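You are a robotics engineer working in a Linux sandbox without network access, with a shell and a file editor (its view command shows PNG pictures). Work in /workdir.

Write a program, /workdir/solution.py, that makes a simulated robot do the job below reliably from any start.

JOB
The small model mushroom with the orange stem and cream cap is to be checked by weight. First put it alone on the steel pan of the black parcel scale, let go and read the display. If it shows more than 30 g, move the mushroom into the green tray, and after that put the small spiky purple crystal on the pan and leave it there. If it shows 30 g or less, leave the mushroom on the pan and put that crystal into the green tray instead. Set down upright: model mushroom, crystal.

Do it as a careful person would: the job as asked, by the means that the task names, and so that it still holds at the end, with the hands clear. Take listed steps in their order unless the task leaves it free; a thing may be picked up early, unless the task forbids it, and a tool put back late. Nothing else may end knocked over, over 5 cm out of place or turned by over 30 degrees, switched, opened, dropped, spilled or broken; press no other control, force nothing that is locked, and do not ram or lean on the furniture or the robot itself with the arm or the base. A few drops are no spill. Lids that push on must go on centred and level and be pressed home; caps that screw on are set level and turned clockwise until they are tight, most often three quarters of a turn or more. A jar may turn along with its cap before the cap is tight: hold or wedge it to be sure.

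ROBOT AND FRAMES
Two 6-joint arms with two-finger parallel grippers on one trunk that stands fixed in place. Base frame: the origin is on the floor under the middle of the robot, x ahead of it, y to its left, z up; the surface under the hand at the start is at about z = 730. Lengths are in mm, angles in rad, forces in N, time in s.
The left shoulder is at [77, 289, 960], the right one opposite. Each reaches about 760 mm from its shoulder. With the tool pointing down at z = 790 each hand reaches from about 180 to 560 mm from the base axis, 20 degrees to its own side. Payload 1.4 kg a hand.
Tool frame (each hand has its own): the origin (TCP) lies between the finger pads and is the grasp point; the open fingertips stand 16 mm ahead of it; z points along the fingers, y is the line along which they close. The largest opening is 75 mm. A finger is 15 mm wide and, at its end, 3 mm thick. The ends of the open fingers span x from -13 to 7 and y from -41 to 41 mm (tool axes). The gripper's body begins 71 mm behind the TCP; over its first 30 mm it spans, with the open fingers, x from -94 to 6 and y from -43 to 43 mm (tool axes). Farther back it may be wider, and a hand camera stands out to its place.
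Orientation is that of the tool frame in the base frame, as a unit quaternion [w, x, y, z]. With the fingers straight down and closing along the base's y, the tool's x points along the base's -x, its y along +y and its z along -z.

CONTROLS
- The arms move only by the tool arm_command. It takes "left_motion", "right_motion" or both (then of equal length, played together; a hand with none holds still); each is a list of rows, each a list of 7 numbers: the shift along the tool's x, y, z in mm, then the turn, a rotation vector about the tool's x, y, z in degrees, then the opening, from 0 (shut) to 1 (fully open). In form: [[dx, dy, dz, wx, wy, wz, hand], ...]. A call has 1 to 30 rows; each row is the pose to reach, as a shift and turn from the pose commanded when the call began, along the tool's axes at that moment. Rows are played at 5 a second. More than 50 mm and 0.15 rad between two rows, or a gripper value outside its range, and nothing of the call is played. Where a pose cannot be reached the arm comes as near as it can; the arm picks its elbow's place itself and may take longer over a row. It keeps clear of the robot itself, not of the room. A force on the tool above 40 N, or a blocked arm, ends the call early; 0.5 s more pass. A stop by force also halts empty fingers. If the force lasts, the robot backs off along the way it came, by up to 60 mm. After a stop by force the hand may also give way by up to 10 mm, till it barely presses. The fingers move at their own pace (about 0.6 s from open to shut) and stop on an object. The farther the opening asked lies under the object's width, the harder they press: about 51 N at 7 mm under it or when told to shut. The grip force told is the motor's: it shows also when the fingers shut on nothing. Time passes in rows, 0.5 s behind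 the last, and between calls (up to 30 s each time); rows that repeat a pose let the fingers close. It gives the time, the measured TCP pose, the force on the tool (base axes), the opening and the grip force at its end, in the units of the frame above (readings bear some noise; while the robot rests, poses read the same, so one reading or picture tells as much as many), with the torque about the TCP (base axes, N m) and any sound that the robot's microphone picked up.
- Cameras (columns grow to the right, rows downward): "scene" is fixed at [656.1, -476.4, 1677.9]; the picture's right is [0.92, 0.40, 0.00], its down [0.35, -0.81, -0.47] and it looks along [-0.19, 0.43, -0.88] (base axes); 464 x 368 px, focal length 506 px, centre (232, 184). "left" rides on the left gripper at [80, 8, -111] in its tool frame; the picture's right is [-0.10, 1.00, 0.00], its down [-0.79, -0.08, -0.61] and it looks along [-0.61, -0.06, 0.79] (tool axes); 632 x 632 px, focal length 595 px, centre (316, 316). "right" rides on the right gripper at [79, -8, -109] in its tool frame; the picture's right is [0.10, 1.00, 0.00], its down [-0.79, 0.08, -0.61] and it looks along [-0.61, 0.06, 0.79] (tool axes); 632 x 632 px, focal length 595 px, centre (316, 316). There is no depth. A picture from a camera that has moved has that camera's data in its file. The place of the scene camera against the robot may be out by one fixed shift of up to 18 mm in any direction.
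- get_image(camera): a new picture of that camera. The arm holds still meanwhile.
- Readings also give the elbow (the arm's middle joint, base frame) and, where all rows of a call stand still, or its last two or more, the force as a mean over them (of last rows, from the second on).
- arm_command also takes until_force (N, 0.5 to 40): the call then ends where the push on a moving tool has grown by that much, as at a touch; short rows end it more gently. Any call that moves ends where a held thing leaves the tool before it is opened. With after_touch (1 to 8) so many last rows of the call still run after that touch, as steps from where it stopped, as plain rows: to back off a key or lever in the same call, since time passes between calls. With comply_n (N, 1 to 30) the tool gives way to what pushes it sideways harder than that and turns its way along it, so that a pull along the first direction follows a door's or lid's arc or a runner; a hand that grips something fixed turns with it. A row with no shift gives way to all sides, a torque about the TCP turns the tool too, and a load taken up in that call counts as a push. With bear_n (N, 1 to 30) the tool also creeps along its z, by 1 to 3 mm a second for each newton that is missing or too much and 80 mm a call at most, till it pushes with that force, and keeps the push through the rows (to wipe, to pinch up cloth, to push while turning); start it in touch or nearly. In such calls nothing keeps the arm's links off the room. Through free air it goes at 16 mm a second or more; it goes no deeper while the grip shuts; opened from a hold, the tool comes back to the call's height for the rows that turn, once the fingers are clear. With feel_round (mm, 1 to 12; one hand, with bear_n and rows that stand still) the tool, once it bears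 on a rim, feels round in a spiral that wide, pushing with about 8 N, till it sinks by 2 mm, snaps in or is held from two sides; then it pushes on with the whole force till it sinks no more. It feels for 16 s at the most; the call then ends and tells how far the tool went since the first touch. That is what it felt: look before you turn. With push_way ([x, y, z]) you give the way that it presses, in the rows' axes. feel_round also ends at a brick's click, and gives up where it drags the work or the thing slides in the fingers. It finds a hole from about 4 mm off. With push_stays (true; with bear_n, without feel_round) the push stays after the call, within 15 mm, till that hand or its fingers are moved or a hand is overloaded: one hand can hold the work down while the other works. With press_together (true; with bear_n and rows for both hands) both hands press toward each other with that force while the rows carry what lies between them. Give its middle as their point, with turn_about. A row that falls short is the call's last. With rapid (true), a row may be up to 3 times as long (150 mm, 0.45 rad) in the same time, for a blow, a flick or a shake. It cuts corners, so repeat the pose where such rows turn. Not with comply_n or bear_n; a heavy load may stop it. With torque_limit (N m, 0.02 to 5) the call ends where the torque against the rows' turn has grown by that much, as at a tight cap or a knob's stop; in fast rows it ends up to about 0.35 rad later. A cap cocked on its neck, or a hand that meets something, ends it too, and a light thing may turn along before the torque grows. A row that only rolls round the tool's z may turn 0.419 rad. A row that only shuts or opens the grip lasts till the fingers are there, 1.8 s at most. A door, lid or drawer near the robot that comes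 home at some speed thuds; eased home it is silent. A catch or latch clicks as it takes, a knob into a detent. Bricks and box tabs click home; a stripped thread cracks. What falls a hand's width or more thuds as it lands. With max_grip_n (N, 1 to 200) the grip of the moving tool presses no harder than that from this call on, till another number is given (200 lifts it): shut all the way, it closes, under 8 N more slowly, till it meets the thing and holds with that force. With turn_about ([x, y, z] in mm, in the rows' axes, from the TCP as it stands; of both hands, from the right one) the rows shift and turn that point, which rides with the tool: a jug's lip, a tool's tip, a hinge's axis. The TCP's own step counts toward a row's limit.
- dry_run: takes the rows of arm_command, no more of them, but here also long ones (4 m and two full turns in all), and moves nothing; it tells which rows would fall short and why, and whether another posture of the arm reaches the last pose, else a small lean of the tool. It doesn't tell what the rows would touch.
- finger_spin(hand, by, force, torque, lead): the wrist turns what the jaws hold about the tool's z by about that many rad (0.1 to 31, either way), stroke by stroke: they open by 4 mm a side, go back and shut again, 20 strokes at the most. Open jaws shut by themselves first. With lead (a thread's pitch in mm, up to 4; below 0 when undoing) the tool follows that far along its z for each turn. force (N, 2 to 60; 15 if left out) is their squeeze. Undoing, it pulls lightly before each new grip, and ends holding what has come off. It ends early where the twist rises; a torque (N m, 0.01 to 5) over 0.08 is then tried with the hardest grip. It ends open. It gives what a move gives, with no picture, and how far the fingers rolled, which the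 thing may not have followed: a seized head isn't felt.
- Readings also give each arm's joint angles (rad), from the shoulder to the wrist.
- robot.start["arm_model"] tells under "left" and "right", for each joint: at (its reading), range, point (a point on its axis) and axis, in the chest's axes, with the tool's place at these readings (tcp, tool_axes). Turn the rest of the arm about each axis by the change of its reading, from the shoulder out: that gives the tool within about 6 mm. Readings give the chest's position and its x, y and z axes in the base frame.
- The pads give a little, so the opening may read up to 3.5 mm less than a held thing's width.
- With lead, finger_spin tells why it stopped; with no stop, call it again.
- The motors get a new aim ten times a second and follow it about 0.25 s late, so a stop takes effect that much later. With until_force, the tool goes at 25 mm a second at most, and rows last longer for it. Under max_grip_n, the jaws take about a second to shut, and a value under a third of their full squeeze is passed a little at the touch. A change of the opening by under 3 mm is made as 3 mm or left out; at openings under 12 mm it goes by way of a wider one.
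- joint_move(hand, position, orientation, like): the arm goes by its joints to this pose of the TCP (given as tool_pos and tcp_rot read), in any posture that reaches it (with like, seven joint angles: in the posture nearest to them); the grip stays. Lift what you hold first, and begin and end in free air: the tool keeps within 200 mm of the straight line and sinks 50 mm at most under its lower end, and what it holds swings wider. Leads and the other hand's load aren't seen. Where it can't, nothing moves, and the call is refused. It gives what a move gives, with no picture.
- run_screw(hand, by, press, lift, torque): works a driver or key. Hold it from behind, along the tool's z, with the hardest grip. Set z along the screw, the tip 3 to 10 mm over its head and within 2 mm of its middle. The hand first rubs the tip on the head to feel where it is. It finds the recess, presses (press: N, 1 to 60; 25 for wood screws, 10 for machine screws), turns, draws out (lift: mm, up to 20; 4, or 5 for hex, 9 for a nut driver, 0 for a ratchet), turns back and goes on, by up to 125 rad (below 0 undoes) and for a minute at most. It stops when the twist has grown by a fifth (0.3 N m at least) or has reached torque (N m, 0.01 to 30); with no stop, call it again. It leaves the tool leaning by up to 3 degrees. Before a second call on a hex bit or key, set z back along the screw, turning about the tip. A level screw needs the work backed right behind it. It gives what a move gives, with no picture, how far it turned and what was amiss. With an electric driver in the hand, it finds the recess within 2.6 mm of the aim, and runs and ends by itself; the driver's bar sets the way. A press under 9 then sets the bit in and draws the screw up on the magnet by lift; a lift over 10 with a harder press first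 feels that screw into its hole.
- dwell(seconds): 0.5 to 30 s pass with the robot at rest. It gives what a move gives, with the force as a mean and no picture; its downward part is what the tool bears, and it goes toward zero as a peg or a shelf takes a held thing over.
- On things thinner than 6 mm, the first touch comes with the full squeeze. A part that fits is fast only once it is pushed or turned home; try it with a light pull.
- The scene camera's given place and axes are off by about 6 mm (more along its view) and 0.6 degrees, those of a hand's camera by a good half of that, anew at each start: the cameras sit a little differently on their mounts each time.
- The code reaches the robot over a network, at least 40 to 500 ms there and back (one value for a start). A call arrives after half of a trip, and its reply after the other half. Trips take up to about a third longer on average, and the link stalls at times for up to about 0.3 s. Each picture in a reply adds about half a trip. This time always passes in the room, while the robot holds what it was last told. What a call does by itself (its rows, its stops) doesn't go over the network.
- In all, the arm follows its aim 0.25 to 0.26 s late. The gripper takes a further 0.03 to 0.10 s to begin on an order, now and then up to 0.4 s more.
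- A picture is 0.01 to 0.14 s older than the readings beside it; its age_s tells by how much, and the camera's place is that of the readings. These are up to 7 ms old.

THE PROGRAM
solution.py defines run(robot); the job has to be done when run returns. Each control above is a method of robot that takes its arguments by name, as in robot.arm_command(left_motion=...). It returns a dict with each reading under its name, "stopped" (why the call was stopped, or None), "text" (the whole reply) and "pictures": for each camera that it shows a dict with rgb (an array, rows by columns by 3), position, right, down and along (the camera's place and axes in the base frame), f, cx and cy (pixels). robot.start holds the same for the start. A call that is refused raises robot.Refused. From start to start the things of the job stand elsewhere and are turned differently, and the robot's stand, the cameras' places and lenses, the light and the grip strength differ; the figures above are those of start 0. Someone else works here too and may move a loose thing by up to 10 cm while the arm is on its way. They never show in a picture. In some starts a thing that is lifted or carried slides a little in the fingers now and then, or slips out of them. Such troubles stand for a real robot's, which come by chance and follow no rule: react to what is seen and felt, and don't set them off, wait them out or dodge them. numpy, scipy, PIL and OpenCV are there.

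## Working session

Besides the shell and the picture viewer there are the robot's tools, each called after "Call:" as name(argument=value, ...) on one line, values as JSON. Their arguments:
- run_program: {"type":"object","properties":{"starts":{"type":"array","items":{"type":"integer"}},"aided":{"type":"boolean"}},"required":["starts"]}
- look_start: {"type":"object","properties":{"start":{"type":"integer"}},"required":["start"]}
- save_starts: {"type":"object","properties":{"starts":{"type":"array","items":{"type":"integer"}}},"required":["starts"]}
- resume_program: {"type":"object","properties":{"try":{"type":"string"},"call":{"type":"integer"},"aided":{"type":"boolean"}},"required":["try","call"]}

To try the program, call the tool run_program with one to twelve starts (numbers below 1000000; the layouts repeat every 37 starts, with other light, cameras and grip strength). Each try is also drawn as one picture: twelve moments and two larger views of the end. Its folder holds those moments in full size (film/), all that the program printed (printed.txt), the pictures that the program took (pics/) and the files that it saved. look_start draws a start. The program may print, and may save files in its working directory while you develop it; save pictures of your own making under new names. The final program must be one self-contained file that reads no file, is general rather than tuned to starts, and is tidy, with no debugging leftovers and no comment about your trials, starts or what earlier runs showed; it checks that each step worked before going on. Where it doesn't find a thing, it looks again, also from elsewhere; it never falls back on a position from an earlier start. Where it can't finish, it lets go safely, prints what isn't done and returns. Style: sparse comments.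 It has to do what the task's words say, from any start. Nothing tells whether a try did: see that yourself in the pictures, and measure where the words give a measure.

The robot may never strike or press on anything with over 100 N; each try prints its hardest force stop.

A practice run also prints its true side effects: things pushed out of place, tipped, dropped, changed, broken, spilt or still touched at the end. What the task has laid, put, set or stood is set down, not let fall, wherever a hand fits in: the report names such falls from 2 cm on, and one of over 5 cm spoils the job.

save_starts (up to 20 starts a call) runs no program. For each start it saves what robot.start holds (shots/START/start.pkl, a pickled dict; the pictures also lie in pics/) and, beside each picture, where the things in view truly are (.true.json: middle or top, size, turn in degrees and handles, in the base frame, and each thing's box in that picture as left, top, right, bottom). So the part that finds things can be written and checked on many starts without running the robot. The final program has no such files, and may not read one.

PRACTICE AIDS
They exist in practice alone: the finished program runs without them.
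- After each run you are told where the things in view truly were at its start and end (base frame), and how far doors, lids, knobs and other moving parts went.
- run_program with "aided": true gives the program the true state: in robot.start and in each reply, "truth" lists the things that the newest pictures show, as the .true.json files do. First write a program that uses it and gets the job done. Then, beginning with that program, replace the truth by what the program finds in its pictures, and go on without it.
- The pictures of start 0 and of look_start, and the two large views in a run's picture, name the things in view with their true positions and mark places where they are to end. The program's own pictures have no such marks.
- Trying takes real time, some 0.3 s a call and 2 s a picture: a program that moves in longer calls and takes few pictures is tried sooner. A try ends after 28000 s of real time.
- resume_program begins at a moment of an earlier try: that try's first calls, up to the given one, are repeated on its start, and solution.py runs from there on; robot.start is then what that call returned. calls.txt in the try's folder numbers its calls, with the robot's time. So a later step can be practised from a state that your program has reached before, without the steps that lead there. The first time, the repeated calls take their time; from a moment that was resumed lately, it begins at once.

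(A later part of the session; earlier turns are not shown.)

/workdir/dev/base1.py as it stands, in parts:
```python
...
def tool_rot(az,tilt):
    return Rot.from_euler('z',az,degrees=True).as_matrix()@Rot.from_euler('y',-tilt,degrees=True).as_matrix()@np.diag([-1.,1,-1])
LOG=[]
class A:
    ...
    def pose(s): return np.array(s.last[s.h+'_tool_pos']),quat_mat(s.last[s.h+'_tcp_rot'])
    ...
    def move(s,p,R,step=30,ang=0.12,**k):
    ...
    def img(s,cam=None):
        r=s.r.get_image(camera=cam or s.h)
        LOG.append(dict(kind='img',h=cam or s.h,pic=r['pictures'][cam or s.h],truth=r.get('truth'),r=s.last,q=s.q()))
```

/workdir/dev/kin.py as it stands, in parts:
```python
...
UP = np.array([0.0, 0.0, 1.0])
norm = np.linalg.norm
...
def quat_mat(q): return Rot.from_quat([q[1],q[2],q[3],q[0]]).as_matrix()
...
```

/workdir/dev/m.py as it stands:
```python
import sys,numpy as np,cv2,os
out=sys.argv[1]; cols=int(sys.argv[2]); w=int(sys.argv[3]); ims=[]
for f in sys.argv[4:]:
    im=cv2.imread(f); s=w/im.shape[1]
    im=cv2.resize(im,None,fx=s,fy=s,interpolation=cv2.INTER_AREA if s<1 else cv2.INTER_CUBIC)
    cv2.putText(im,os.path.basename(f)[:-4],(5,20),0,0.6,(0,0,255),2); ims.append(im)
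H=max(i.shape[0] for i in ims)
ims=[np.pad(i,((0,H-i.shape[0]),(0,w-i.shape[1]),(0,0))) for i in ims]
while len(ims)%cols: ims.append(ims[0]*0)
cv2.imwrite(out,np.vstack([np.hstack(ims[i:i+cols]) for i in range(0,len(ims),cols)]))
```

View /workdir/view/a.png

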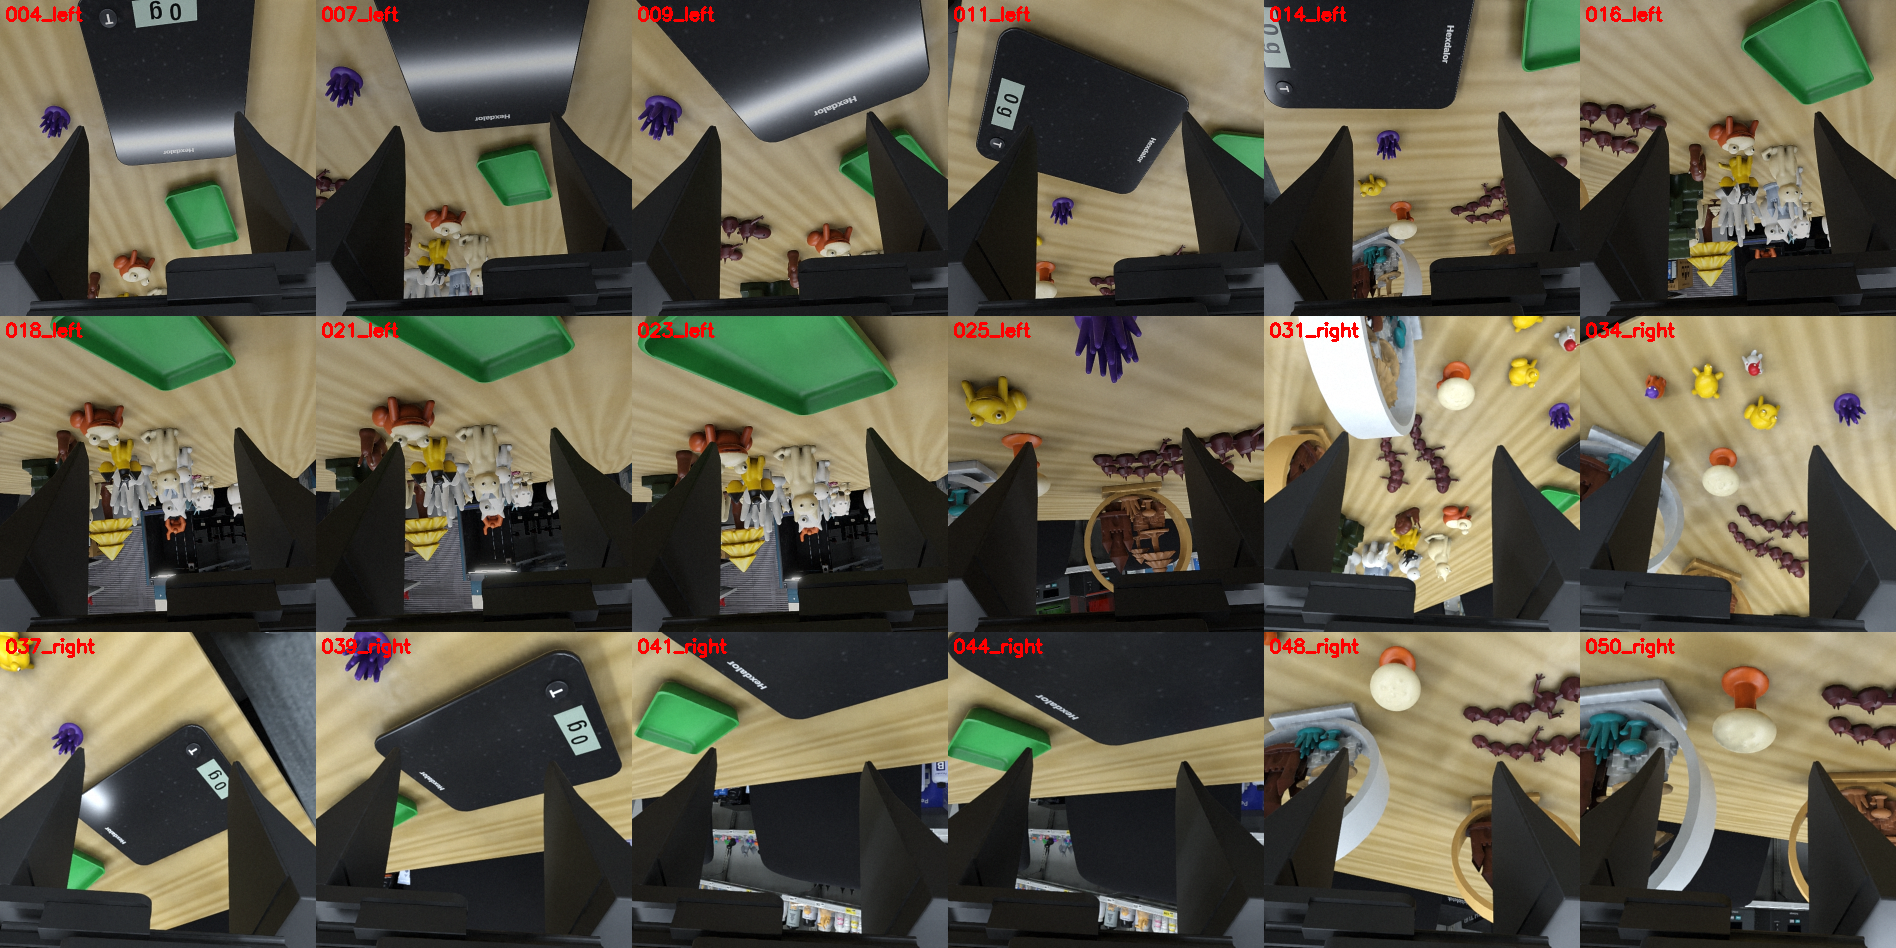

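```bash
cd /workdir; cat > dev/t3.py <<'E'
import sys,pickle,glob,json,cv2; sys.path.insert(0,'dev')
from kin import *
np.set_printoptions(precision=2,suppress=True,linewidth=170)
ss=sorted(int(p.split('/')[1]) for p in glob.glob('shots/*'))
W=[];crops=[]
for s in ss:
    d=pickle.load(open(f'shots/{s}/start.pkl','rb'))
    T={t['name']:t for t in json.load(open(f'shots/{s}/pics/000_scene.true.json'))['things']}
    for cam in('left','right','scene'):
        im=d['pictures'][cam]['rgb']; hsv=cv2.cvtColor(im,cv2.COLOR_RGB2HSV)
        m=(hsv[...,0]>12)&(hsv[...,0]<32)&(hsv[...,1]>45)&(hsv[...,1]<160)&(hsv[...,2]>90)
        f=np.log(cv2.GaussianBlur(im.astype(np.float32),(0,0),0.8)+10); a=f[...,0]-f[...,1]; b=f[...,2]-f[...,1]
        a0,b0,l0=np.median(a[m]),np.median(b[m]),np.median(f[...,1][m])
        W.append([*np.median(im[m],0),a0,b0,*np.percentile(a[m]-a0,[1,99]),*np.percentile(b[m]-b0,[1,99]),*np.percentile(f[...,1][m]-l0,[1,99])])
    o=[]
    for n in('model mushroom','model crystal','finished parts tray','model frog'):
        if 'box' not in T[n]: o+=[0,0,0]; continue
        x0,y0,x1,y1=T[n]['box']; x,y=(x0+x1)//2,(y0+y1)//2
        o+=[np.median(k[y-3:y+4,x-3:x+4]) for k in(a-a0,b-b0,f[...,1]-l0)]
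        if n=='model mushroom':
            crops.append(cv2.resize(np.pad(im,((30,30),(30,30),(0,0)))[y:y+60,x:x+60,::-1],(150,150),interpolation=cv2.INTER_CUBIC))
    W[-1]+=o
H=np.array([w for w in W if len(w)==11]); S=np.array([w for w in W if len(w)>11])
print(np.percentile(H,[0,10,50,90,100],axis=0)); print(np.percentile(S[:,:11],[0,10,50,90,100],axis=0));print(np.percentile(S[:,11:],[0,10,50,90,100],axis=0))
cv2.imwrite('view/a.png',np.vstack([np.hstack(crops[i:i+10]) for i in range(0,40,10)]))
E
python3 dev/t3.py
```

```text
[[133.   119.    85.     0.05  -0.37  -0.1    0.03  -0.28   0.08  -0.77   0.1 ]
 [157.   138.9   96.9    0.08  -0.36  -0.05   0.04  -0.24   0.1   -0.68   0.11]
 [186.5  164.   115.5    0.11  -0.32  -0.04   0.06  -0.16   0.12  -0.54   0.14]
 [220.1  199.2  145.1    0.14  -0.28  -0.03   0.13  -0.12   0.14  -0.44   0.19]
 [250.   226.   169.     0.17  -0.23  -0.03   0.15  -0.11   0.2   -0.33   0.36]]
[[156.   137.    87.     0.04  -0.43  -0.15   0.04  -0.23   0.1   -0.59   0.15]
 [168.2  145.    99.5    0.07  -0.37  -0.08   0.06  -0.2    0.11  -0.56   0.17]
 [189.   168.   119.     0.12  -0.34  -0.06   0.09  -0.13   0.14  -0.49   0.21]
 [217.   188.6  132.1    0.14  -0.29  -0.04   0.12  -0.11   0.17  -0.45   0.27]
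 [235.   202.   143.     0.15  -0.26  -0.03   0.16  -0.11   0.18  -0.44   0.31]]
[[-0.15  0.14 -0.21  0.19  1.09 -1.71 -1.03 -0.36 -0.01 -0.09 -1.1   0.  ]
 [-0.13  0.17  0.25  0.25  1.15 -1.67 -1.   -0.32  0.04 -0.01 -1.08  0.11]
 [-0.08  0.18  0.3   0.27  1.2  -1.55 -0.91 -0.28  0.07  0.02 -0.99  0.17]
 [-0.08  0.24  0.35  0.3   1.25 -1.49 -0.82 -0.24  0.1   0.04 -0.73  0.23]
 [-0.07  0.28  0.36  0.33  1.28 -1.45 -0.7  -0.18  0.14  0.06  0.    0.25]]
```

View /workdir/view/a.png

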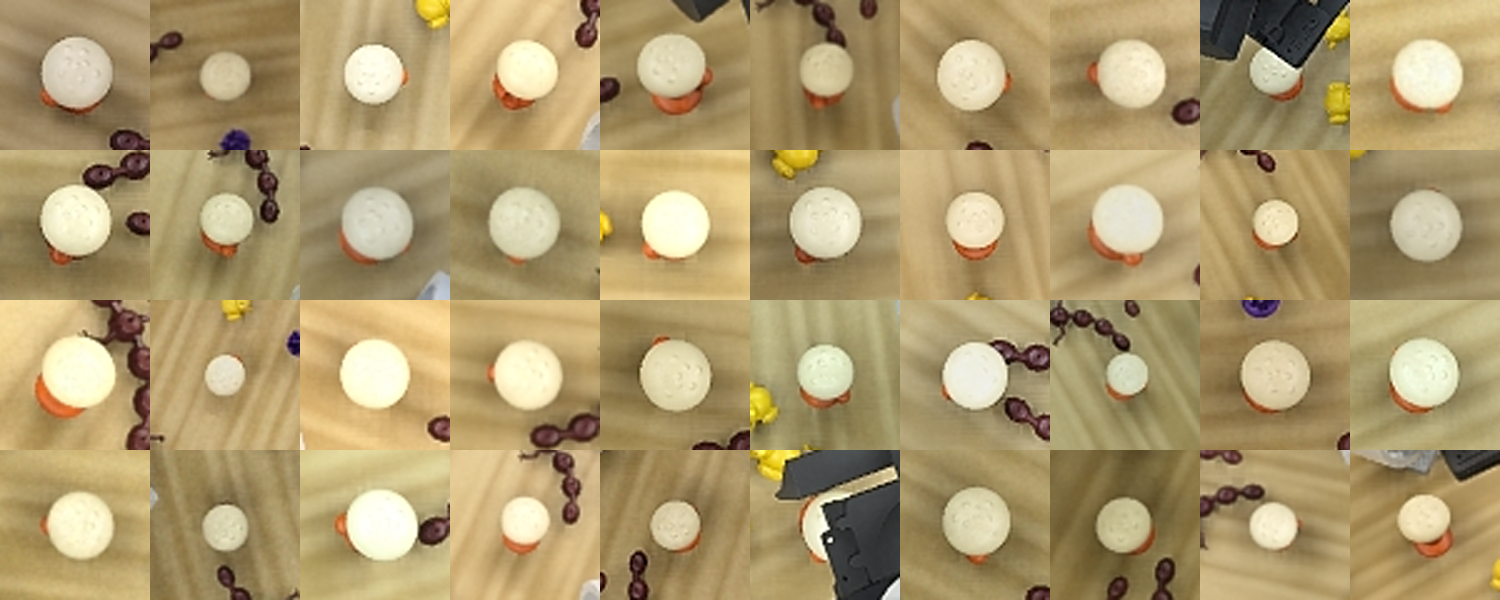

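```bash
cd /workdir; cat > dev/vis0.py <<'E'
import cv2, numpy as np
from scipy import ndimage
from scipy.optimize import least_squares
from kin import *
TABLE=730.
def turn(v): return cv2.Rodrigues(np.asarray(v,float))[0]
def disc(r): return cv2.getStructuringElement(cv2.MORPH_ELLIPSE,(2*r+1,2*r+1))
def morph(m,op,r): return cv2.morphologyEx(m.astype(np.uint8),op,disc(r))>0
class View:
    def __init__(s,pic):
        s.rgb=np.asarray(pic['rgb'],np.uint8); s.pos=np.array(pic['position'],float)
        s.rot=Rot.from_matrix(np.array([pic['right'],pic['down'],pic['along']]).T).as_matrix()
        s.f=pic['f']; s.c=np.array([pic['cx'],pic['cy']])-0.5
        hsv=cv2.cvtColor(s.rgb,cv2.COLOR_RGB2HSV)
        m=cv2.inRange(hsv,(13,46,90),(31,160,255))>0
        s.log=np.log(cv2.GaussianBlur(s.rgb.astype(np.float32),(0,0),0.8)+10)
        s.log-=np.median(s.log[m],axis=0)
        s.l=s.log[...,1]; s.a=s.log[...,0]-s.l; s.b=s.log[...,2]-s.l
        a,b,l=s.a,s.b,s.l
        s.green=(a<-0.35)&(b<0.1)&(l>-1.2)
        s.purple=(b>0.62)&(a>-0.05)&(b-a>0.45)
        s.orange=(a>0.36)&(b<-0.12)
        s.wood=(abs(a-0.02)<0.12)&(b<0.2)&(b>-0.35)&(l>-1.1)
        s.grey=(b>0.17)&(a<0.05)&(a>-0.3)&(b<0.6)
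    def project(s,P):
        q=(P-s.pos)@s.rot; return s.f*q[...,:2]/np.maximum(q[...,2:],5)+s.c
    def ray(s,uv):
        d=(np.asarray(uv,float)-s.c)/s.f; return np.concatenate([d,np.ones_like(d[...,:1])],-1)@s.rot.T
    def on_plane(s,uv,z):
        d=s.ray(uv); return s.pos+d*((z-s.pos[2])/d[...,2:])
def slab(lx,ly,r,z):
    t=np.radians(np.concatenate([k*90+np.linspace(0.01,89.99,6) for k in range(4)]))
    return np.stack([np.sign(np.cos(t))*(lx/2-r)+r*np.cos(t),np.sign(np.sin(t))*(ly/2-r)+r*np.sin(t),0*t+z],1)
def spheroid(a,c,z):
    t,p=np.meshgrid(np.linspace(0,2*np.pi,48,endpoint=False),np.linspace(-1.5,1.5,21))
    P=np.stack([a*np.cos(p)*np.cos(t),a*np.cos(p)*np.sin(t),np.maximum(0,z+c*np.sin(p))],-1); return P.reshape(-1,3)
def outside(uv,pts):
    h=uv[cv2.convexHull(uv.astype(np.float32),returnPoints=False)[:,0]]
    e=np.roll(h,-1,0)-h; n=np.stack([e[:,1],-e[:,0]],1)/(norm(e,axis=1,keepdims=True)+1e-9)
    return (pts@n.T-np.sum(n*h,1)).max(1)
def border(mask,beside=None):
    edge=mask&~morph(mask,cv2.MORPH_ERODE,1)
    if beside is not None: edge&=morph(beside,cv2.MORPH_DILATE,4)
    return np.argwhere(edge)[:,::-1].astype(float)
E
cat > dev/t4.py <<'E'
import sys,pickle,glob,json; sys.path.insert(0,'dev')
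from vis0 import *
np.set_printoptions(precision=1,suppress=True,linewidth=170)
SC=np.vstack([slab(220,170,20,18),slab(220,170,20,3)]); TR=np.vstack([slab(160,90,10,20),slab(156,86,10,0)])
def fit(pic,truth,tcp,draw=None):
    v=View(pic); T={t['name']:t for t in truth}; p0,R0=v.pos.copy(),v.rot.copy()
    def W(n,M,dy=0):
        t=T[n]; return M@turn(UP*np.radians(t['yaw']+dy)).T+[*t['centre'][:2],730]
    parts=[(W('parcel scale',SC,90),border(morph(v.grey,cv2.MORPH_OPEN,3),v.wood)),(W('finished parts tray',TR),border(morph(v.green,cv2.MORPH_OPEN,2),v.wood)),
      (W('model crystal',np.vstack([spheroid(15.5,4,2),spheroid(15,17,24)])),border(morph(v.purple,cv2.MORPH_CLOSE,5),v.wood))]
    parts=[(P,e[::2]) for P,e in parts if len(e)>10 and ((P-p0)@R0[:,2]).min()>5]
    def setx(x): Q=turn(np.radians(x[3:])); v.pos=tcp+Q@(p0-tcp)+x[:3]; v.rot=Q@R0
    best=None
    for x0 in [np.zeros(6)]+[np.r_[0,0,0,s*4*np.eye(3)[i]] for i in range(3) for s in(1,-1)]:
      x=x0
      for sc in(25,10,4,1.5):
        setx(x); use=[(P,e[abs(outside(v.project(P),e))<3*sc]) for P,e in parts]
        def res(x):
            setx(x); r=np.concatenate([outside(v.project(P),e) for P,e in use])/sc
            return np.r_[0.5*r/np.sqrt(1+r*r),x[:3]/10,x[3:]/4]
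        x=least_squares(res,x,max_nfev=12).x
      setx(x); n=[int((abs(outside(v.project(P),e))<2).sum()) for P,e in parts]
      if best is None or sum(n)>sum(best[1]): best=x,n
    x,n=best; setx(x)
    if draw is not None:
        im=v.rgb[...,::-1].copy()
        for P,e in parts: cv2.polylines(im,[cv2.convexHull(v.project(P).astype(np.int32))],True,(0,0,255),1)
        draw.append(im)
    return x,n
if __name__=='__main__':
  D=[]
  for d in sorted(glob.glob('runs/005*')):
    L=pickle.load(open(d+'/log.pkl','rb')); print(d)
    st=L[0]['r']
    I=[dict(h='left',pic=st['pictures']['left'],truth=st['truth'],r=st)]+[e for e in L if e['kind']=='img' and e['h']!='scene']
    for e in I:
        h=e['h']; tcp=np.array(e['r'][h+'_tool_pos']); R=quat_mat(e['r'][h+'_tcp_rot'])
        if R[2,2]>-0.92 or tcp[1]<-120: continue
        x,n=fit(e['pic'],e['truth'],tcp,D if d.endswith('12') else None)
        if n[0]>150: print(h[0],np.round(tcp),'az %4.0f'%np.degrees(np.arctan2(-R[0,1],R[1,1])),'dp',x[:3],'rot',x[3:],'tool dp',x[:3]@R,'rot',x[3:]@R,n)
  cv2.imwrite('view/a.png',np.hstack([D[0],D[2],D[4]]))
E
time python3 dev/t4.py
```

```text
runs/005_start12
l [380. 183. 948.] az   -0 dp [ 0.2 -0.6  6.2] rot [ 0.3 -3.4 -1.2] tool dp [-0.2 -0.5 -6.2] rot [-0.3 -3.4  1.1] [295, 151]
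l [321.  90. 947.] az   -0 dp [-0.6 -8.9  4.8] rot [-0.2 -3.6 -0.9] tool dp [ 0.6 -8.8 -4.8] rot [ 0.2 -3.7  0.9] [409, 153, 61]
l [341.  89. 896.] az   -0 dp [-1.1 -7.5  9.1] rot [-0.5 -3.4 -0.6] tool dp [-1.2 -7.5 -9.1] rot [ 0.6 -3.4  0.4] [373, 127, 56]
l [399.  91. 861.] az  -20 dp [ -4.2 -10.2   5.3] rot [ 0.6 -4.6 -0.1] tool dp [ -0.5 -11.   -5.4] rot [-2.1 -4.1  0.5] [384, 68, 69]
l [372. 207. 936.] az  -60 dp [-1.3 10.7 -0.1] rot [-2.9 -3.9 -0.8] tool dp [9.9 4.2 0.1] rot [-1.9 -4.5  0.8] [337, 0, 36]
l [440. 142. 941.] az  -79 dp [ 11.7   3.1 -12.6] rot [-4.2 -2.3 -1.9] tool dp [ 3.1 12.  12.4] rot [-1.2 -4.6  2.1] [271, 104, 46]
r [279. -61. 940.] az   45 dp [ -0.9 -16.3   8.3] rot [ 0.7 -2.   2.6] tool dp [ 12.1 -11.   -8.2] rot [ 0.9 -1.9 -2.6] [312, 20, 1]
r [338. -29. 868.] az   50 dp [ -2.4 -14.   -6.6] rot [ 2.4 -2.7  1.5] tool dp [13.7 -7.2  2.1] rot [-0.  -3.5 -1.6] [461, 19, 16]
runs/005_start15
l [ 267.   59. 1006.] az   -0 dp [-9.2  1.8 11. ] rot [ 1.  -0.  -2.3] tool dp [  9.1   1.8 -11.1] rot [-1.  -0.   2.3] [300, 121, 6]
l [369.  39. 952.] az   -0 dp [-2.4  0.7 12.4] rot [ 1.1  0.5 -2.4] tool dp [  2.3   0.7 -12.4] rot [-1.   0.6  2.4] [447, 150, 17]
l [391.  41. 895.] az   -0 dp [1.4 2.  6.1] rot [ 1.5  0.8 -2.3] tool dp [-2.8  2.  -5.5] rot [-0.9  0.8  2.6] [402, 158, 50]
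l [449.  39. 863.] az  -20 dp [-0.8  3.1 10.1] rot [ 1.2  0.8 -2.4] tool dp [ -0.    2.6 -10.3] rot [-0.4  1.2  2.6] [391, 158, 53]
l [420. 156. 935.] az  -60 dp [-1.1 18.4 -4. ] rot [-4.1 -0.3 -2.2] tool dp [16.4  8.3  4. ] rot [ 1.8 -3.7  2.2] [359, 19, 39]
r [ 329. -112.  941.] az   45 dp [ -1.4 -11.9   6.7] rot [ 0.7 -2.  -1.9] tool dp [ 9.4 -7.5 -6.7] rot [ 0.9 -1.9  1.9] [301, 45, 3]
r [390. -78. 873.] az   50 dp [ -2.1 -10.8   2.4] rot [ 2.2 -0.9 -2.3] tool dp [ 8.2 -5.4 -5.5] rot [ 0.1 -2.3  2.4] [437, 48, 9]
runs/005_start2
l [311. 118. 948.] az   -0 dp [-5.7  5.2 -3.2] rot [ 2.7 -1.   1.6] tool dp [5.7 5.2 3.1] rot [-2.7 -1.  -1.6] [319, 110, 1]
l [368.  88. 951.] az   -0 dp [0.9 3.3 0.5] rot [2.9 0.  1.5] tool dp [-0.9  3.3 -0.5] rot [-2.9 -0.  -1.4] [450, 97, 37]
l [390.  90. 896.] az   -0 dp [ 3.3  4.1 -0.8] rot [2.6 0.3 2.2] tool dp [-2.9  4.1  1.6] rot [-3.1  0.3 -1.5] [408, 95, 41]
l [449.  89. 863.] az  -20 dp [ 0.9  2.7 -0.6] rot [2.7 0.4 1.9] tool dp [0.2 2.8 0.6] rot [-2.8  1.3 -1.4] [395, 35, 64]
l [422. 207. 937.] az  -60 dp [-2.2 19.1 -8.9] rot [-0.8 -0.3  1.7] tool dp [17.6  7.7  8.9] rot [ 0.2 -0.8 -1.6] [414, 46, 34]
l [490. 143. 944.] az  -80 dp [ 2.5  6.8 -3.7] rot [2.1 0.6 1.5] tool dp [6.8 3.7 2.5] rot [-0.1  2.2 -1.5] [353, 90, 27]
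r [329. -62. 939.] az   45 dp [  1.1 -18.1   5.5] rot [2.9 1.7 0.6] tool dp [ 11.9 -13.7  -5.4] rot [-3.3 -0.8 -0.6] [319, 0, 0]
r [392. -31. 870.] az   50 dp [  0.2 -15.8  -5.3] rot [4. 1. 1.] tool dp [ 13.  -10.3   1.1] rot [-3.5 -2.4  0.2] [450, 2, 13]
runs/005_start7
l [ 311.  120. 1004.] az   -0 dp [-1.1 12.3  6.5] rot [ 1.3  5.  -1.2] tool dp [ 1.  12.1 -6.7] rot [-1.3  5.   1.1] [464, 123, 28]
l [321.  91. 952.] az   -0 dp [-0.4 12.8  5.4] rot [ 1.7  4.8 -0.9] tool dp [ 0.4 12.7 -5.5] rot [-1.7  4.8  0.9] [517, 30, 21]
l [341.  90. 898.] az   -0 dp [ 1.  15.9 -0.5] rot [ 2.2  5.3 -1.4] tool dp [-0.8 15.9  0.7] rot [-1.7  5.3  1.9] [419, 92]
l [400.  90. 862.] az  -20 dp [-1.2 12.4  0.2] rot [ 1.9  4.8 -1.4] tool dp [ 5.3 11.2 -1.2] rot [0.1 5.2 1.5] [383, 21]
l [371. 208. 937.] az  -60 dp [-1.9  8.8  1.2] rot [ 0.2  4.6 -1.3] tool dp [ 8.5  2.8 -1.2] rot [3.9 2.5 1.3] [327, 15]
l [441. 144. 944.] az  -80 dp [2.2 4.4 0.8] rot [ 2.5  4.8 -1.6] tool dp [ 3.7  3.  -1.4] rot [4.5 3.3 0.9] [403, 31]
l [363.  -8. 953.] az  -80 dp [-6.2 14.2 -4. ] rot [ 4.   1.7 -0.4] tool dp [15.6 -3.6  1.3] rot [1.  4.2 0.3] [221, 53]
r [340. -30. 870.] az   50 dp [ -2.9 -18.1   2.4] rot [ 1.  -1.2  2.9] tool dp [13.9 -9.5 -7.5] rot [-0.7 -1.6 -2.8] [472, 13, 0]
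real	0m21.688s
user	0m21.680s
sys	0m0.162s
```

View /workdir/view/a.png

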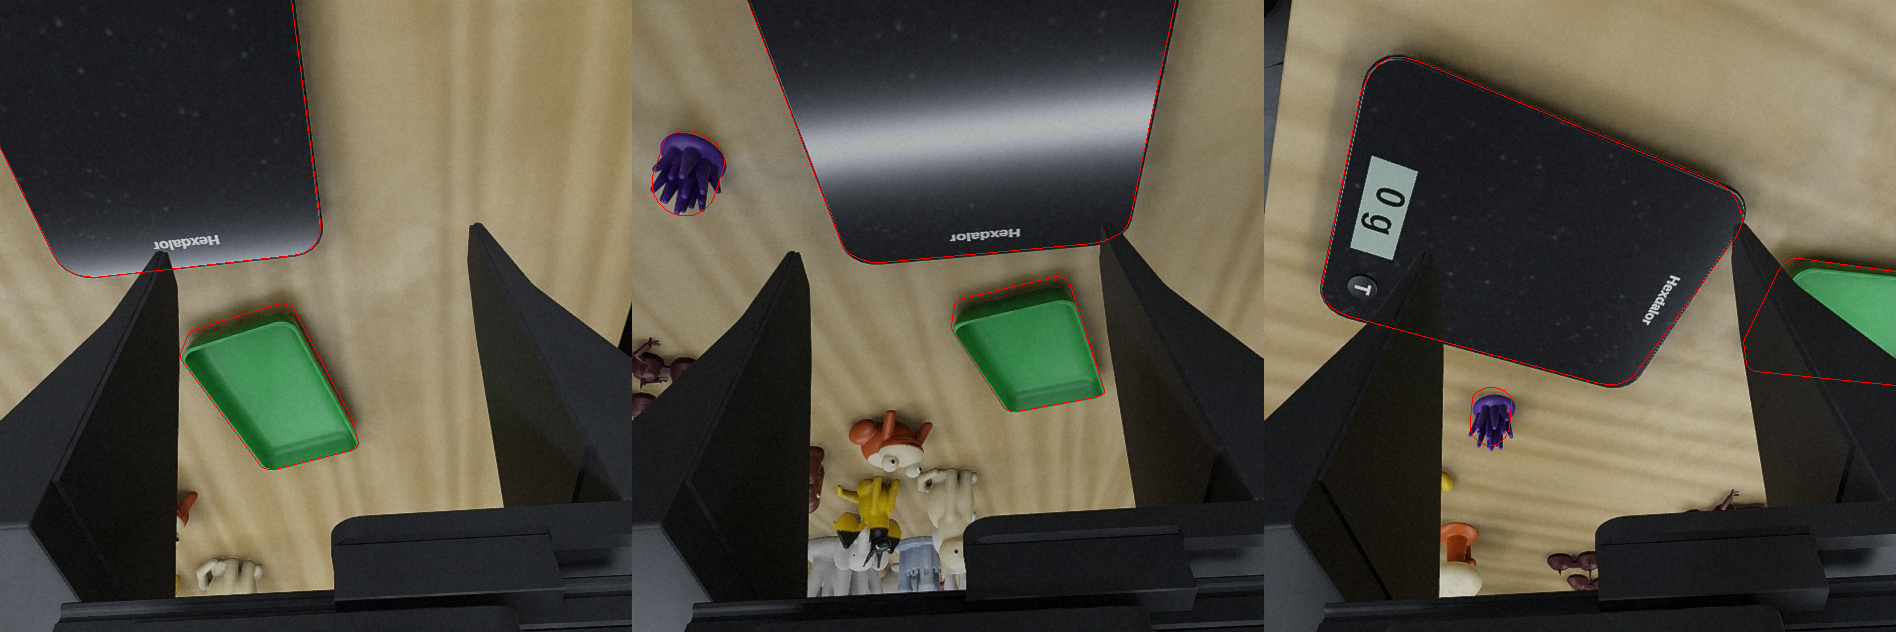

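```bash
cd /workdir; python3 - <<'E'
import cv2,numpy as np
d='/workdir/runs/005_start12/pics/'
def crop(f,x,y,w,h,g=0.6):
    im=cv2.imread(f)[y:y+h,x:x+w][::-1,::-1]
    return cv2.resize((255*(im/255.)**g).astype(np.uint8),(600,400),interpolation=cv2.INTER_CUBIC)
e='/workdir/runs/004_start6/pics/'
cv2.imwrite('/workdir/view/a.png',np.vstack([np.hstack([crop(d+'044_right.png',0,120,240,160),crop(d+'039_right.png',100,60,300,200),crop(d+'007_left.png',280,260,240,160)]),
 np.hstack([crop(e+'056_left.png',105,225,90,60),crop(e+'056_left.png',420,200,90,60),crop(e+'063_left.png',120,160,345,230)])]))
E
```

```text
(no output)
```

View /workdir/view/a.png

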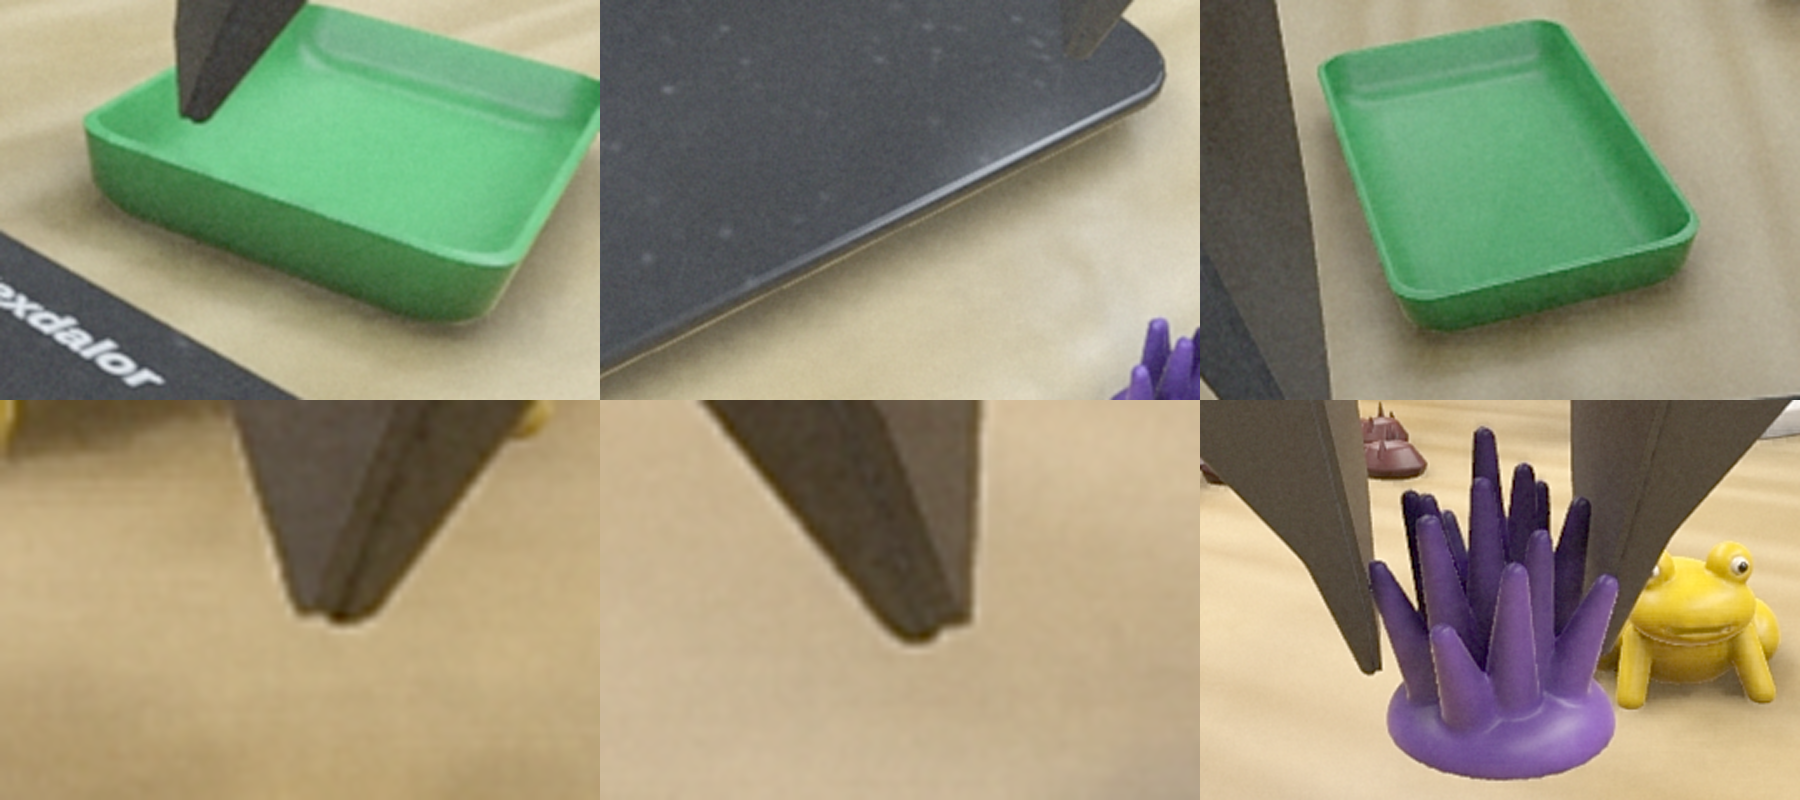

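```bash
cd /workdir
cat > dev/t5.py <<'E'
import sys,pickle,glob,json; sys.path.insert(0,'dev')
from vis0 import *
import t4
t4.SC=slab(220,170,20,17.5); t4.TR=np.vstack([slab(160,90,11,20),slab(155,85,11,6)])
np.set_printoptions(precision=1,suppress=True,linewidth=170)
ss=sorted(int(p.split('/')[1]) for p in glob.glob('shots/*'))
def tip(v,uv):
    u,w=np.round(uv).astype(int); win=v.l[w-35:w+65,u-60:u+60]<-0.75
    lab,_=ndimage.label(win); k=lab[-1,60]
    if not k: return None
    m=lab==k; width=m.sum(1); top=np.argmax(width>=3)
    if top<3 or top>70 or not(9<width[top+10]<26 and 18<width[top+25]<42): return None
    return np.array([u-60+np.nonzero(m[top+3])[0].mean(),w-35+top])
O={'left':[],'right':[]};LC=[]
for s in ss:
    d=pickle.load(open(f'shots/{s}/start.pkl','rb'))
    for h in O:
        v=View(d['pictures'][h]); p=np.array(d[h+'_tool_pos']); R=quat_mat(d[h+'_tcp_rot'])
        P=np.array([[3,-38.5,16],[3,38.5,16.]])@R.T+p
        t=[tip(v,uv) for uv in v.project(P)]
        if t[0] is None or t[1] is None: continue
        r=v.ray(np.array(t)); k=np.linalg.lstsq(np.stack([r[0],-r[1]],1),P[0]-P[1],rcond=None)[0]
        O[h].append(np.r_[((P-r*k[:,None]).mean(0)-v.pos)@R,(v.pos-p)@R])
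    if s<16:
        T=json.load(open(f'shots/{s}/pics/000_scene.true.json'))['things']; tcp=np.array(d['left_tool_pos'])
        x,n=t4.fit(d['pictures']['left'],T,tcp); v=View(d['pictures']['left'])
        Q=turn(np.radians(x[3:])); v.pos=tcp+Q@(v.pos-tcp)+x[:3]; v.rot=Q@v.rot
        c=np.array([t for t in T if t['name']=='parcel scale'][0]['centre'])
        X,Y=np.meshgrid(np.arange(-60,-108,-0.25),np.arange(42,-42,-0.25),indexing='ij')
        uv=v.project(np.stack([X+c[0],Y+c[1],0*X+748],-1)).astype(np.float32); g=cv2.remap(v.l,uv,None,1)>-0.3
        print(s,x,n,'lcd',X[g.mean(1)>.3,0][[0,-1]],Y[0,g.mean(0)>.3][[0,-1]])
for h in O: a=np.array(O[h]); print(h,len(a),a.mean(0),a.std(0),abs(a-a.mean(0)).max(0))
from PIL import ImageFont,Image,ImageDraw
f=ImageFont.load_default(80); print(f)
im=Image.new('L',(1600,110),255); ImageDraw.Draw(im).text((5,5),'0123456789 g',font=f,fill=0,stroke_width=2)
ims=[]
for f in['runs/005_start12/pics/011_left','runs/005_start12/pics/039_right']+['runs/004_start6/pics/%03d_left'%i for i in(27,30,32,34,37,44)]:
    g=cv2.imread(f+'.png'); pic=json.load(open(f+'.json')); pic['rgb']=g[...,::-1]; v=View(pic)
    m=morph((v.a<-0.13)&(v.a>-0.3)&(v.l>-0.3)&(v.b>0.1),cv2.MORPH_OPEN,1); cs=cv2.findContours(m.astype(np.uint8),0,1)[0]; c=max(cs,key=cv2.contourArea)[:,0]
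    P=v.on_plane(c,748); (cx,cy),(w,h),an=cv2.minAreaRect(P[:,:2].astype(np.float32)); an=np.radians((an+45)%90-45)
    X,Y=np.meshgrid(np.linspace(20,-20,200),np.linspace(40,-40,400),indexing='ij')
    uv=v.project(np.stack([X,Y,0*X],-1)@turn(UP*an).T+[cx,cy,748]).astype(np.float32); ims.append(cv2.remap(g[...,1],uv,None,2))
cv2.imwrite('view/a.png',np.vstack([np.hstack(ims[:4]),np.hstack(ims[4:]),np.array(im)]))
E
python3 dev/t5.py
```

```text
0 [-2.5  2.3 -2.3 -1.7  2.2  1. ] [450, 147] lcd [-73.5 -97.8] [ 30.2 -30.8]
1 [-3.2 -3.  -1.8 -0.8 -0.2  1.6] [544, 94] lcd [-74.  -98.2] [ 30.5 -30.2]
2 [ 1.7  4.8  0.   3.  -0.1  1.5] [442, 110, 17] lcd [-73.8 -97.8] [ 30.2 -30.5]
3 [-3.1  2.7 -1.2 -1.7  1.   1.6] [536, 114] lcd [-74. -98.] [ 30.  -30.8]
4 [-0.2 -0.5  6.   0.  -0.2  0.1] [461, 104, 20] lcd [ -74.  -107.8] [ 30.5 -30.5]
5 [ 0.9 10.1 -1.5  1.1  2.  -0.1] [532, 153, 33] lcd [-74.  -98.2] [ 30.5 -30. ]
6 [ 0.1  3.4  6.8  0.2 -0.7  1. ] [470, 145, 39] lcd [-73.5 -98. ] [ 30.5 -30.8]
7 [ 1.3  9.8  4.9  1.7  5.1 -1.1] [487, 127, 35] lcd [-74.2 -98.5] [ 29.8 -31. ]
8 [-3.2 -1.5  4.2 -2.1 -3.4  1.6] [540, 123, 16] lcd [-73.5 -98. ] [ 31.  -29.8]
9 [ 1.7  9.7  2.3  3.5  0.7 -0.9] [399, 139, 10] lcd [-73.2 -97.8] [ 30.2 -31. ]
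10 [-7.3 -4.7  7.6 -0.3 -3.8 -4.6] [466, 160, 23] lcd [-73.5 -97.8] [ 30.5 -30.5]
11 [-7.7  9.4  6.8  1.3  3.8  1.6] [381, 175] lcd [ -75.2 -107.8] [ 30.8 -30.8]
12 [-0.2 -1.8  4.9  0.5 -3.6 -1.1] [295, 157] lcd [ -60.  -107.8] [ 42.  -41.8]
13 [-2.8  5.   9.3 -0.6 -0.3  3. ] [361, 126] lcd [ -67.2 -107.8] [ 42.  -41.8]
14 [ 1.6  7.8  0.3  2.2  1.2 -2.5] [458, 150] lcd [-73.5 -98. ] [ 30.8 -30.8]
15 [-0.3  3.1 12.6  0.8  0.7 -2.3] [411, 122, 26] lcd [-73.5 -98. ] [ 30.2 -30.8]
left 7 [  -2.3    1.7    1.4   80.7    7.3 -111.7] [1.9 1.4 3.6 0.4 0.2 0.3] [2.7 2.6 6.9 0.8 0.3 0.7]
right 15 [  -2.6   -0.7    0.3   81.1   -8.2 -110.6] [2.8 0.8 2.5 0.3 0.1 0.5] [5.6 1.4 5.  1.2 0.3 1.8]
<PIL.ImageFont.FreeTypeFont object at 0x7fded13742f0>
```

View /workdir/view/a.png

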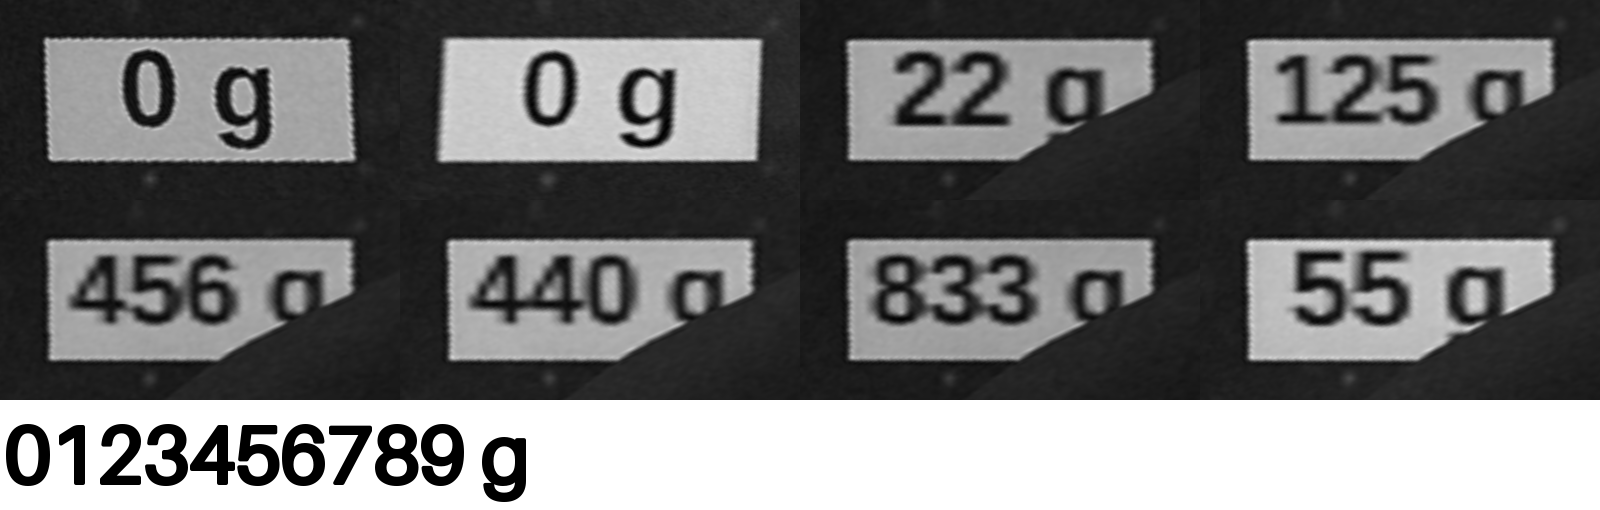

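```bash
cd /workdir; cat dev/kin.py dev/base1.py > solution.py; cat >> solution.py <<'E'
def run(robot):
    T={t['name']:t for t in robot.start['truth']}
    s=np.array(T['parcel scale']['centre'])
    L=A(robot,'left'); R=A(robot,'right')
    LOG.append(dict(kind='start',r=robot.start))
    p=R.pose()[0]
    R.move([p[0],p[1],1020],tool_rot(0,20))
    R.move([300,-150,1020],tool_rot(20,20))
    L.move(s+[-115,0,130],tool_rot(0,-12)); L.img()
    R.g=0; Q=tool_rot(40,38)
    R.move(s+[50,-130,150],Q)
    R.move(s+[60,-50,45],Q)
    for i in range(30):
        R.move(s+[60,-50,14-(i%15)*1.1-0.5*(i//15)],Q,step=8); L.img()
    R.move(s+[60,-50,60],Q)
    def lag(tag): print(tag,np.round(R.pose()[0]-R.aim[0],1),R.last['right_wrist_force'],R.last['stopped'])
    lag('up')
    R.move(s+[60,-50,-40],Q,step=5,until_force=6); lag('touch'); print(R.pose()[0])
    R.aim=R.pose()
    R.move(s+[60,-50,60],Q); lag('up')
    R.move(s+[60,-50,90],Q); lag('up')
    R.move(s+[60,-50,60],Q); lag('down')
    q=Rot.from_matrix(Q).as_quat()[[3,0,1,2]]
    t=R.last['time_s']
    R.last=robot.joint_move(hand='right',position=list(map(float,s+[60,-50,70])),orientation=list(map(float,q)),like=R.last['right_joint angles']); R.aim=(s+[60,-50,70],Q); lag('jm %.1f'%(R.last['time_s']-t))
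    R.move(s+[60,-50,100],Q); lag('up')
    R.move(s+[60,-50,60],Q); lag('down')
    pickle.dump(LOG,open('log.pkl','wb'))
E
```

```text
(no output)
```

Call:
run_program(starts=[13], aided=true)

```text
start 13: the program crashed; ended at 44 s after 72 calls; force stops 0; side effects: none; picture: runs/006_start13/film.png
truly, at the start (base frame, mm): model mushroom middle [528.0, -161.0, 761.0], turned -50.0 degrees; parcel scale pan top [418.0, 90.0, 748.0], turned -90.0 degrees; finished parts tray middle [577.0, 82.0, 740.0], turned -92.0 degrees; model crystal middle [418.0, -46.0, 751.0], turned -49.0 degrees; parcel scale middle [400.0, 90.0, 739.0], turned -90.0 degrees; parcel scale tare button middle [314.0, 35.0, 749.0], slid to -0.0 (shut 0.0, open 2.0); ring diorama middle [400.0, -365.0, 829.0], turned -142.0 degrees; model cat middle [319.0, -268.0, 750.0], turned -126.0 degrees; model penguin middle [335.0, -150.0, 747.0], turned -144.0 degrees; model turtle middle [336.0, -208.0, 738.0], turned -121.0 degrees; model frog middle [400.0, -160.0, 745.0], turned -142.0 degrees
truly, at the end (base frame, mm): model mushroom middle [528.0, -161.0, 761.0], turned -50.0 degrees; parcel scale pan top [418.0, 90.0, 748.0], turned -90.0 degrees; finished parts tray middle [577.0, 82.0, 740.0], turned -92.0 degrees; model crystal middle [418.0, -46.0, 751.0], turned -49.0 degrees; parcel scale tare button middle [314.0, 35.0, 749.0], slid to -0.0 (shut 0.0, open 2.0); parcel scale middle [400.0, 90.0, 739.0], turned -90.0 degrees; model frog middle [400.0, -160.0, 745.0], turned -142.0 degrees; model penguin middle [335.0, -150.0, 747.0], turned -144.0 degrees; model turtle middle [336.0, -208.0, 738.0], turned -121.0 degrees; first jointed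 lizard second link middle [637.0, -165.0, 738.0], turned to 18.0 degrees (shut -30.0, open 30.0); first jointed lizard first link middle [656.0, -142.0, 738.0], turned to 14.0 degrees (shut -30.0, open 30.0); first jointed lizard third link middle [624.0, -192.0, 737.0], turned to 8.0 degrees (shut -30.0, open 30.0); model cat middle [319.0, -268.0, 750.0], turned -126.0 degrees; first jointed lizard sixth link middle [560.0, -248.0, 735.0], turned to -14.0 degrees (shut -30.0, open 30.0); first jointed lizard fourth link middle [610.0, -217.0, 736.0], turned to -16.0 degrees (shut -30.0, open 30.0); first jointed lizard fifth link middle [587.0, -236.0, 736.0], turned to -22.0 degrees (shut -30.0, open 30.0)
truly, parts that move: parcel scale tare button slides from 0 (shut) to 2 (open) mm: -0 at the start, -0 to -0 on the way, -0 at the end; first jointed lizard sixth link turns from -30 (shut) to 30 (open) degrees: -14 at the start, -14 to -14 on the way, -14 at the end; first jointed lizard fifth link turns from -30 (shut) to 30 (open) degrees: -22 at the start, -22 to -22 on the way, -22 at the end; first jointed lizard fourth link turns from -30 (shut) to 30 (open) degrees: -16 at the start, -16 to -16 on the way, -16 at the end; first jointed lizard third link turns from -30 (shut) to 30 (open) degrees: 8 at the start, 8 to 8 on the way, 8 at the end; first jointed lizard second link turns from -30 (shut) to 30 (open) degrees: 18 at the start, 18 to 18 on the way, 18 at the end; first jointed lizard first link turns from -30 (shut) to 30 (open) degrees: 14 at the start, 14 to 14 on the way, 14 at the end
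up [-38.5 -59.4  55.7] [-1.5, -1.3, -4.1] None
touch [-35.6 -56.3 155.8] [1.4, 0.1, 2.3] None
[424.4 -16.3 854.8]
up [-35.6 -56.3  55.8] [0.8, 0.0, 2.2] None
up [-39.9 -59.9  24.1] [-1.2, -1.4, -2.7] None
down [-34.7 -55.5  56.3] [0.5, 0.5, 1.4] None
Traceback (most recent call last):
  File "solution.py", line 117, in run
    R.last=robot.joint_move(hand='right',position=list(map(float,s+[60,-50,70])),orientation=list(map(float,q)),like=R.last['right_joint angles']); R.aim=(s+[60,-50,70],Q); lag('jm %.1f'%(R.last['time_s']-t))
           ~~~~~~~~~~~~~~~~^^^^^^^^^^^^^^^^^^^^^^^^^^^^^^^^^^^^^^^^^^^^^^^^^^^^^^^^^^^^^^^^^^^^^^^^^^^^^^^^^^^^^^^^^^^^^^^^^^^^^^^^^^^^^^^^^^^^^^^
Refused: it found no way there; nothing moved
```

```bash
cd /workdir; head -3 runs/006_start13/printed.txt; grep -c skip runs/006_start13/printed.txt; sed -n 5,12p runs/006_start13/calls.txt
```

```text
up [-38.5 -59.4  55.7] [-1.5, -1.3, -4.1] None
touch [-35.6 -56.3 155.8] [1.4, 0.1, 2.3] None
[424.4 -16.3 854.8]
0
5 7.8 s arm_command
6 9.2 s arm_command
7 10.0 s arm_command
8 10.1 s get_image
9 11.0 s arm_command
10 11.1 s get_image
11 12.0 s arm_command
12 12.1 s get_image
```

```bash
cd /workdir; python3 dev/m.py view/a.png 3 464 runs/006_start13/film/03* runs/006_start13/film/11* $(ls runs/006_start13/pics/*left.png | sed -n 8p)
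```

```text
(no output)
```

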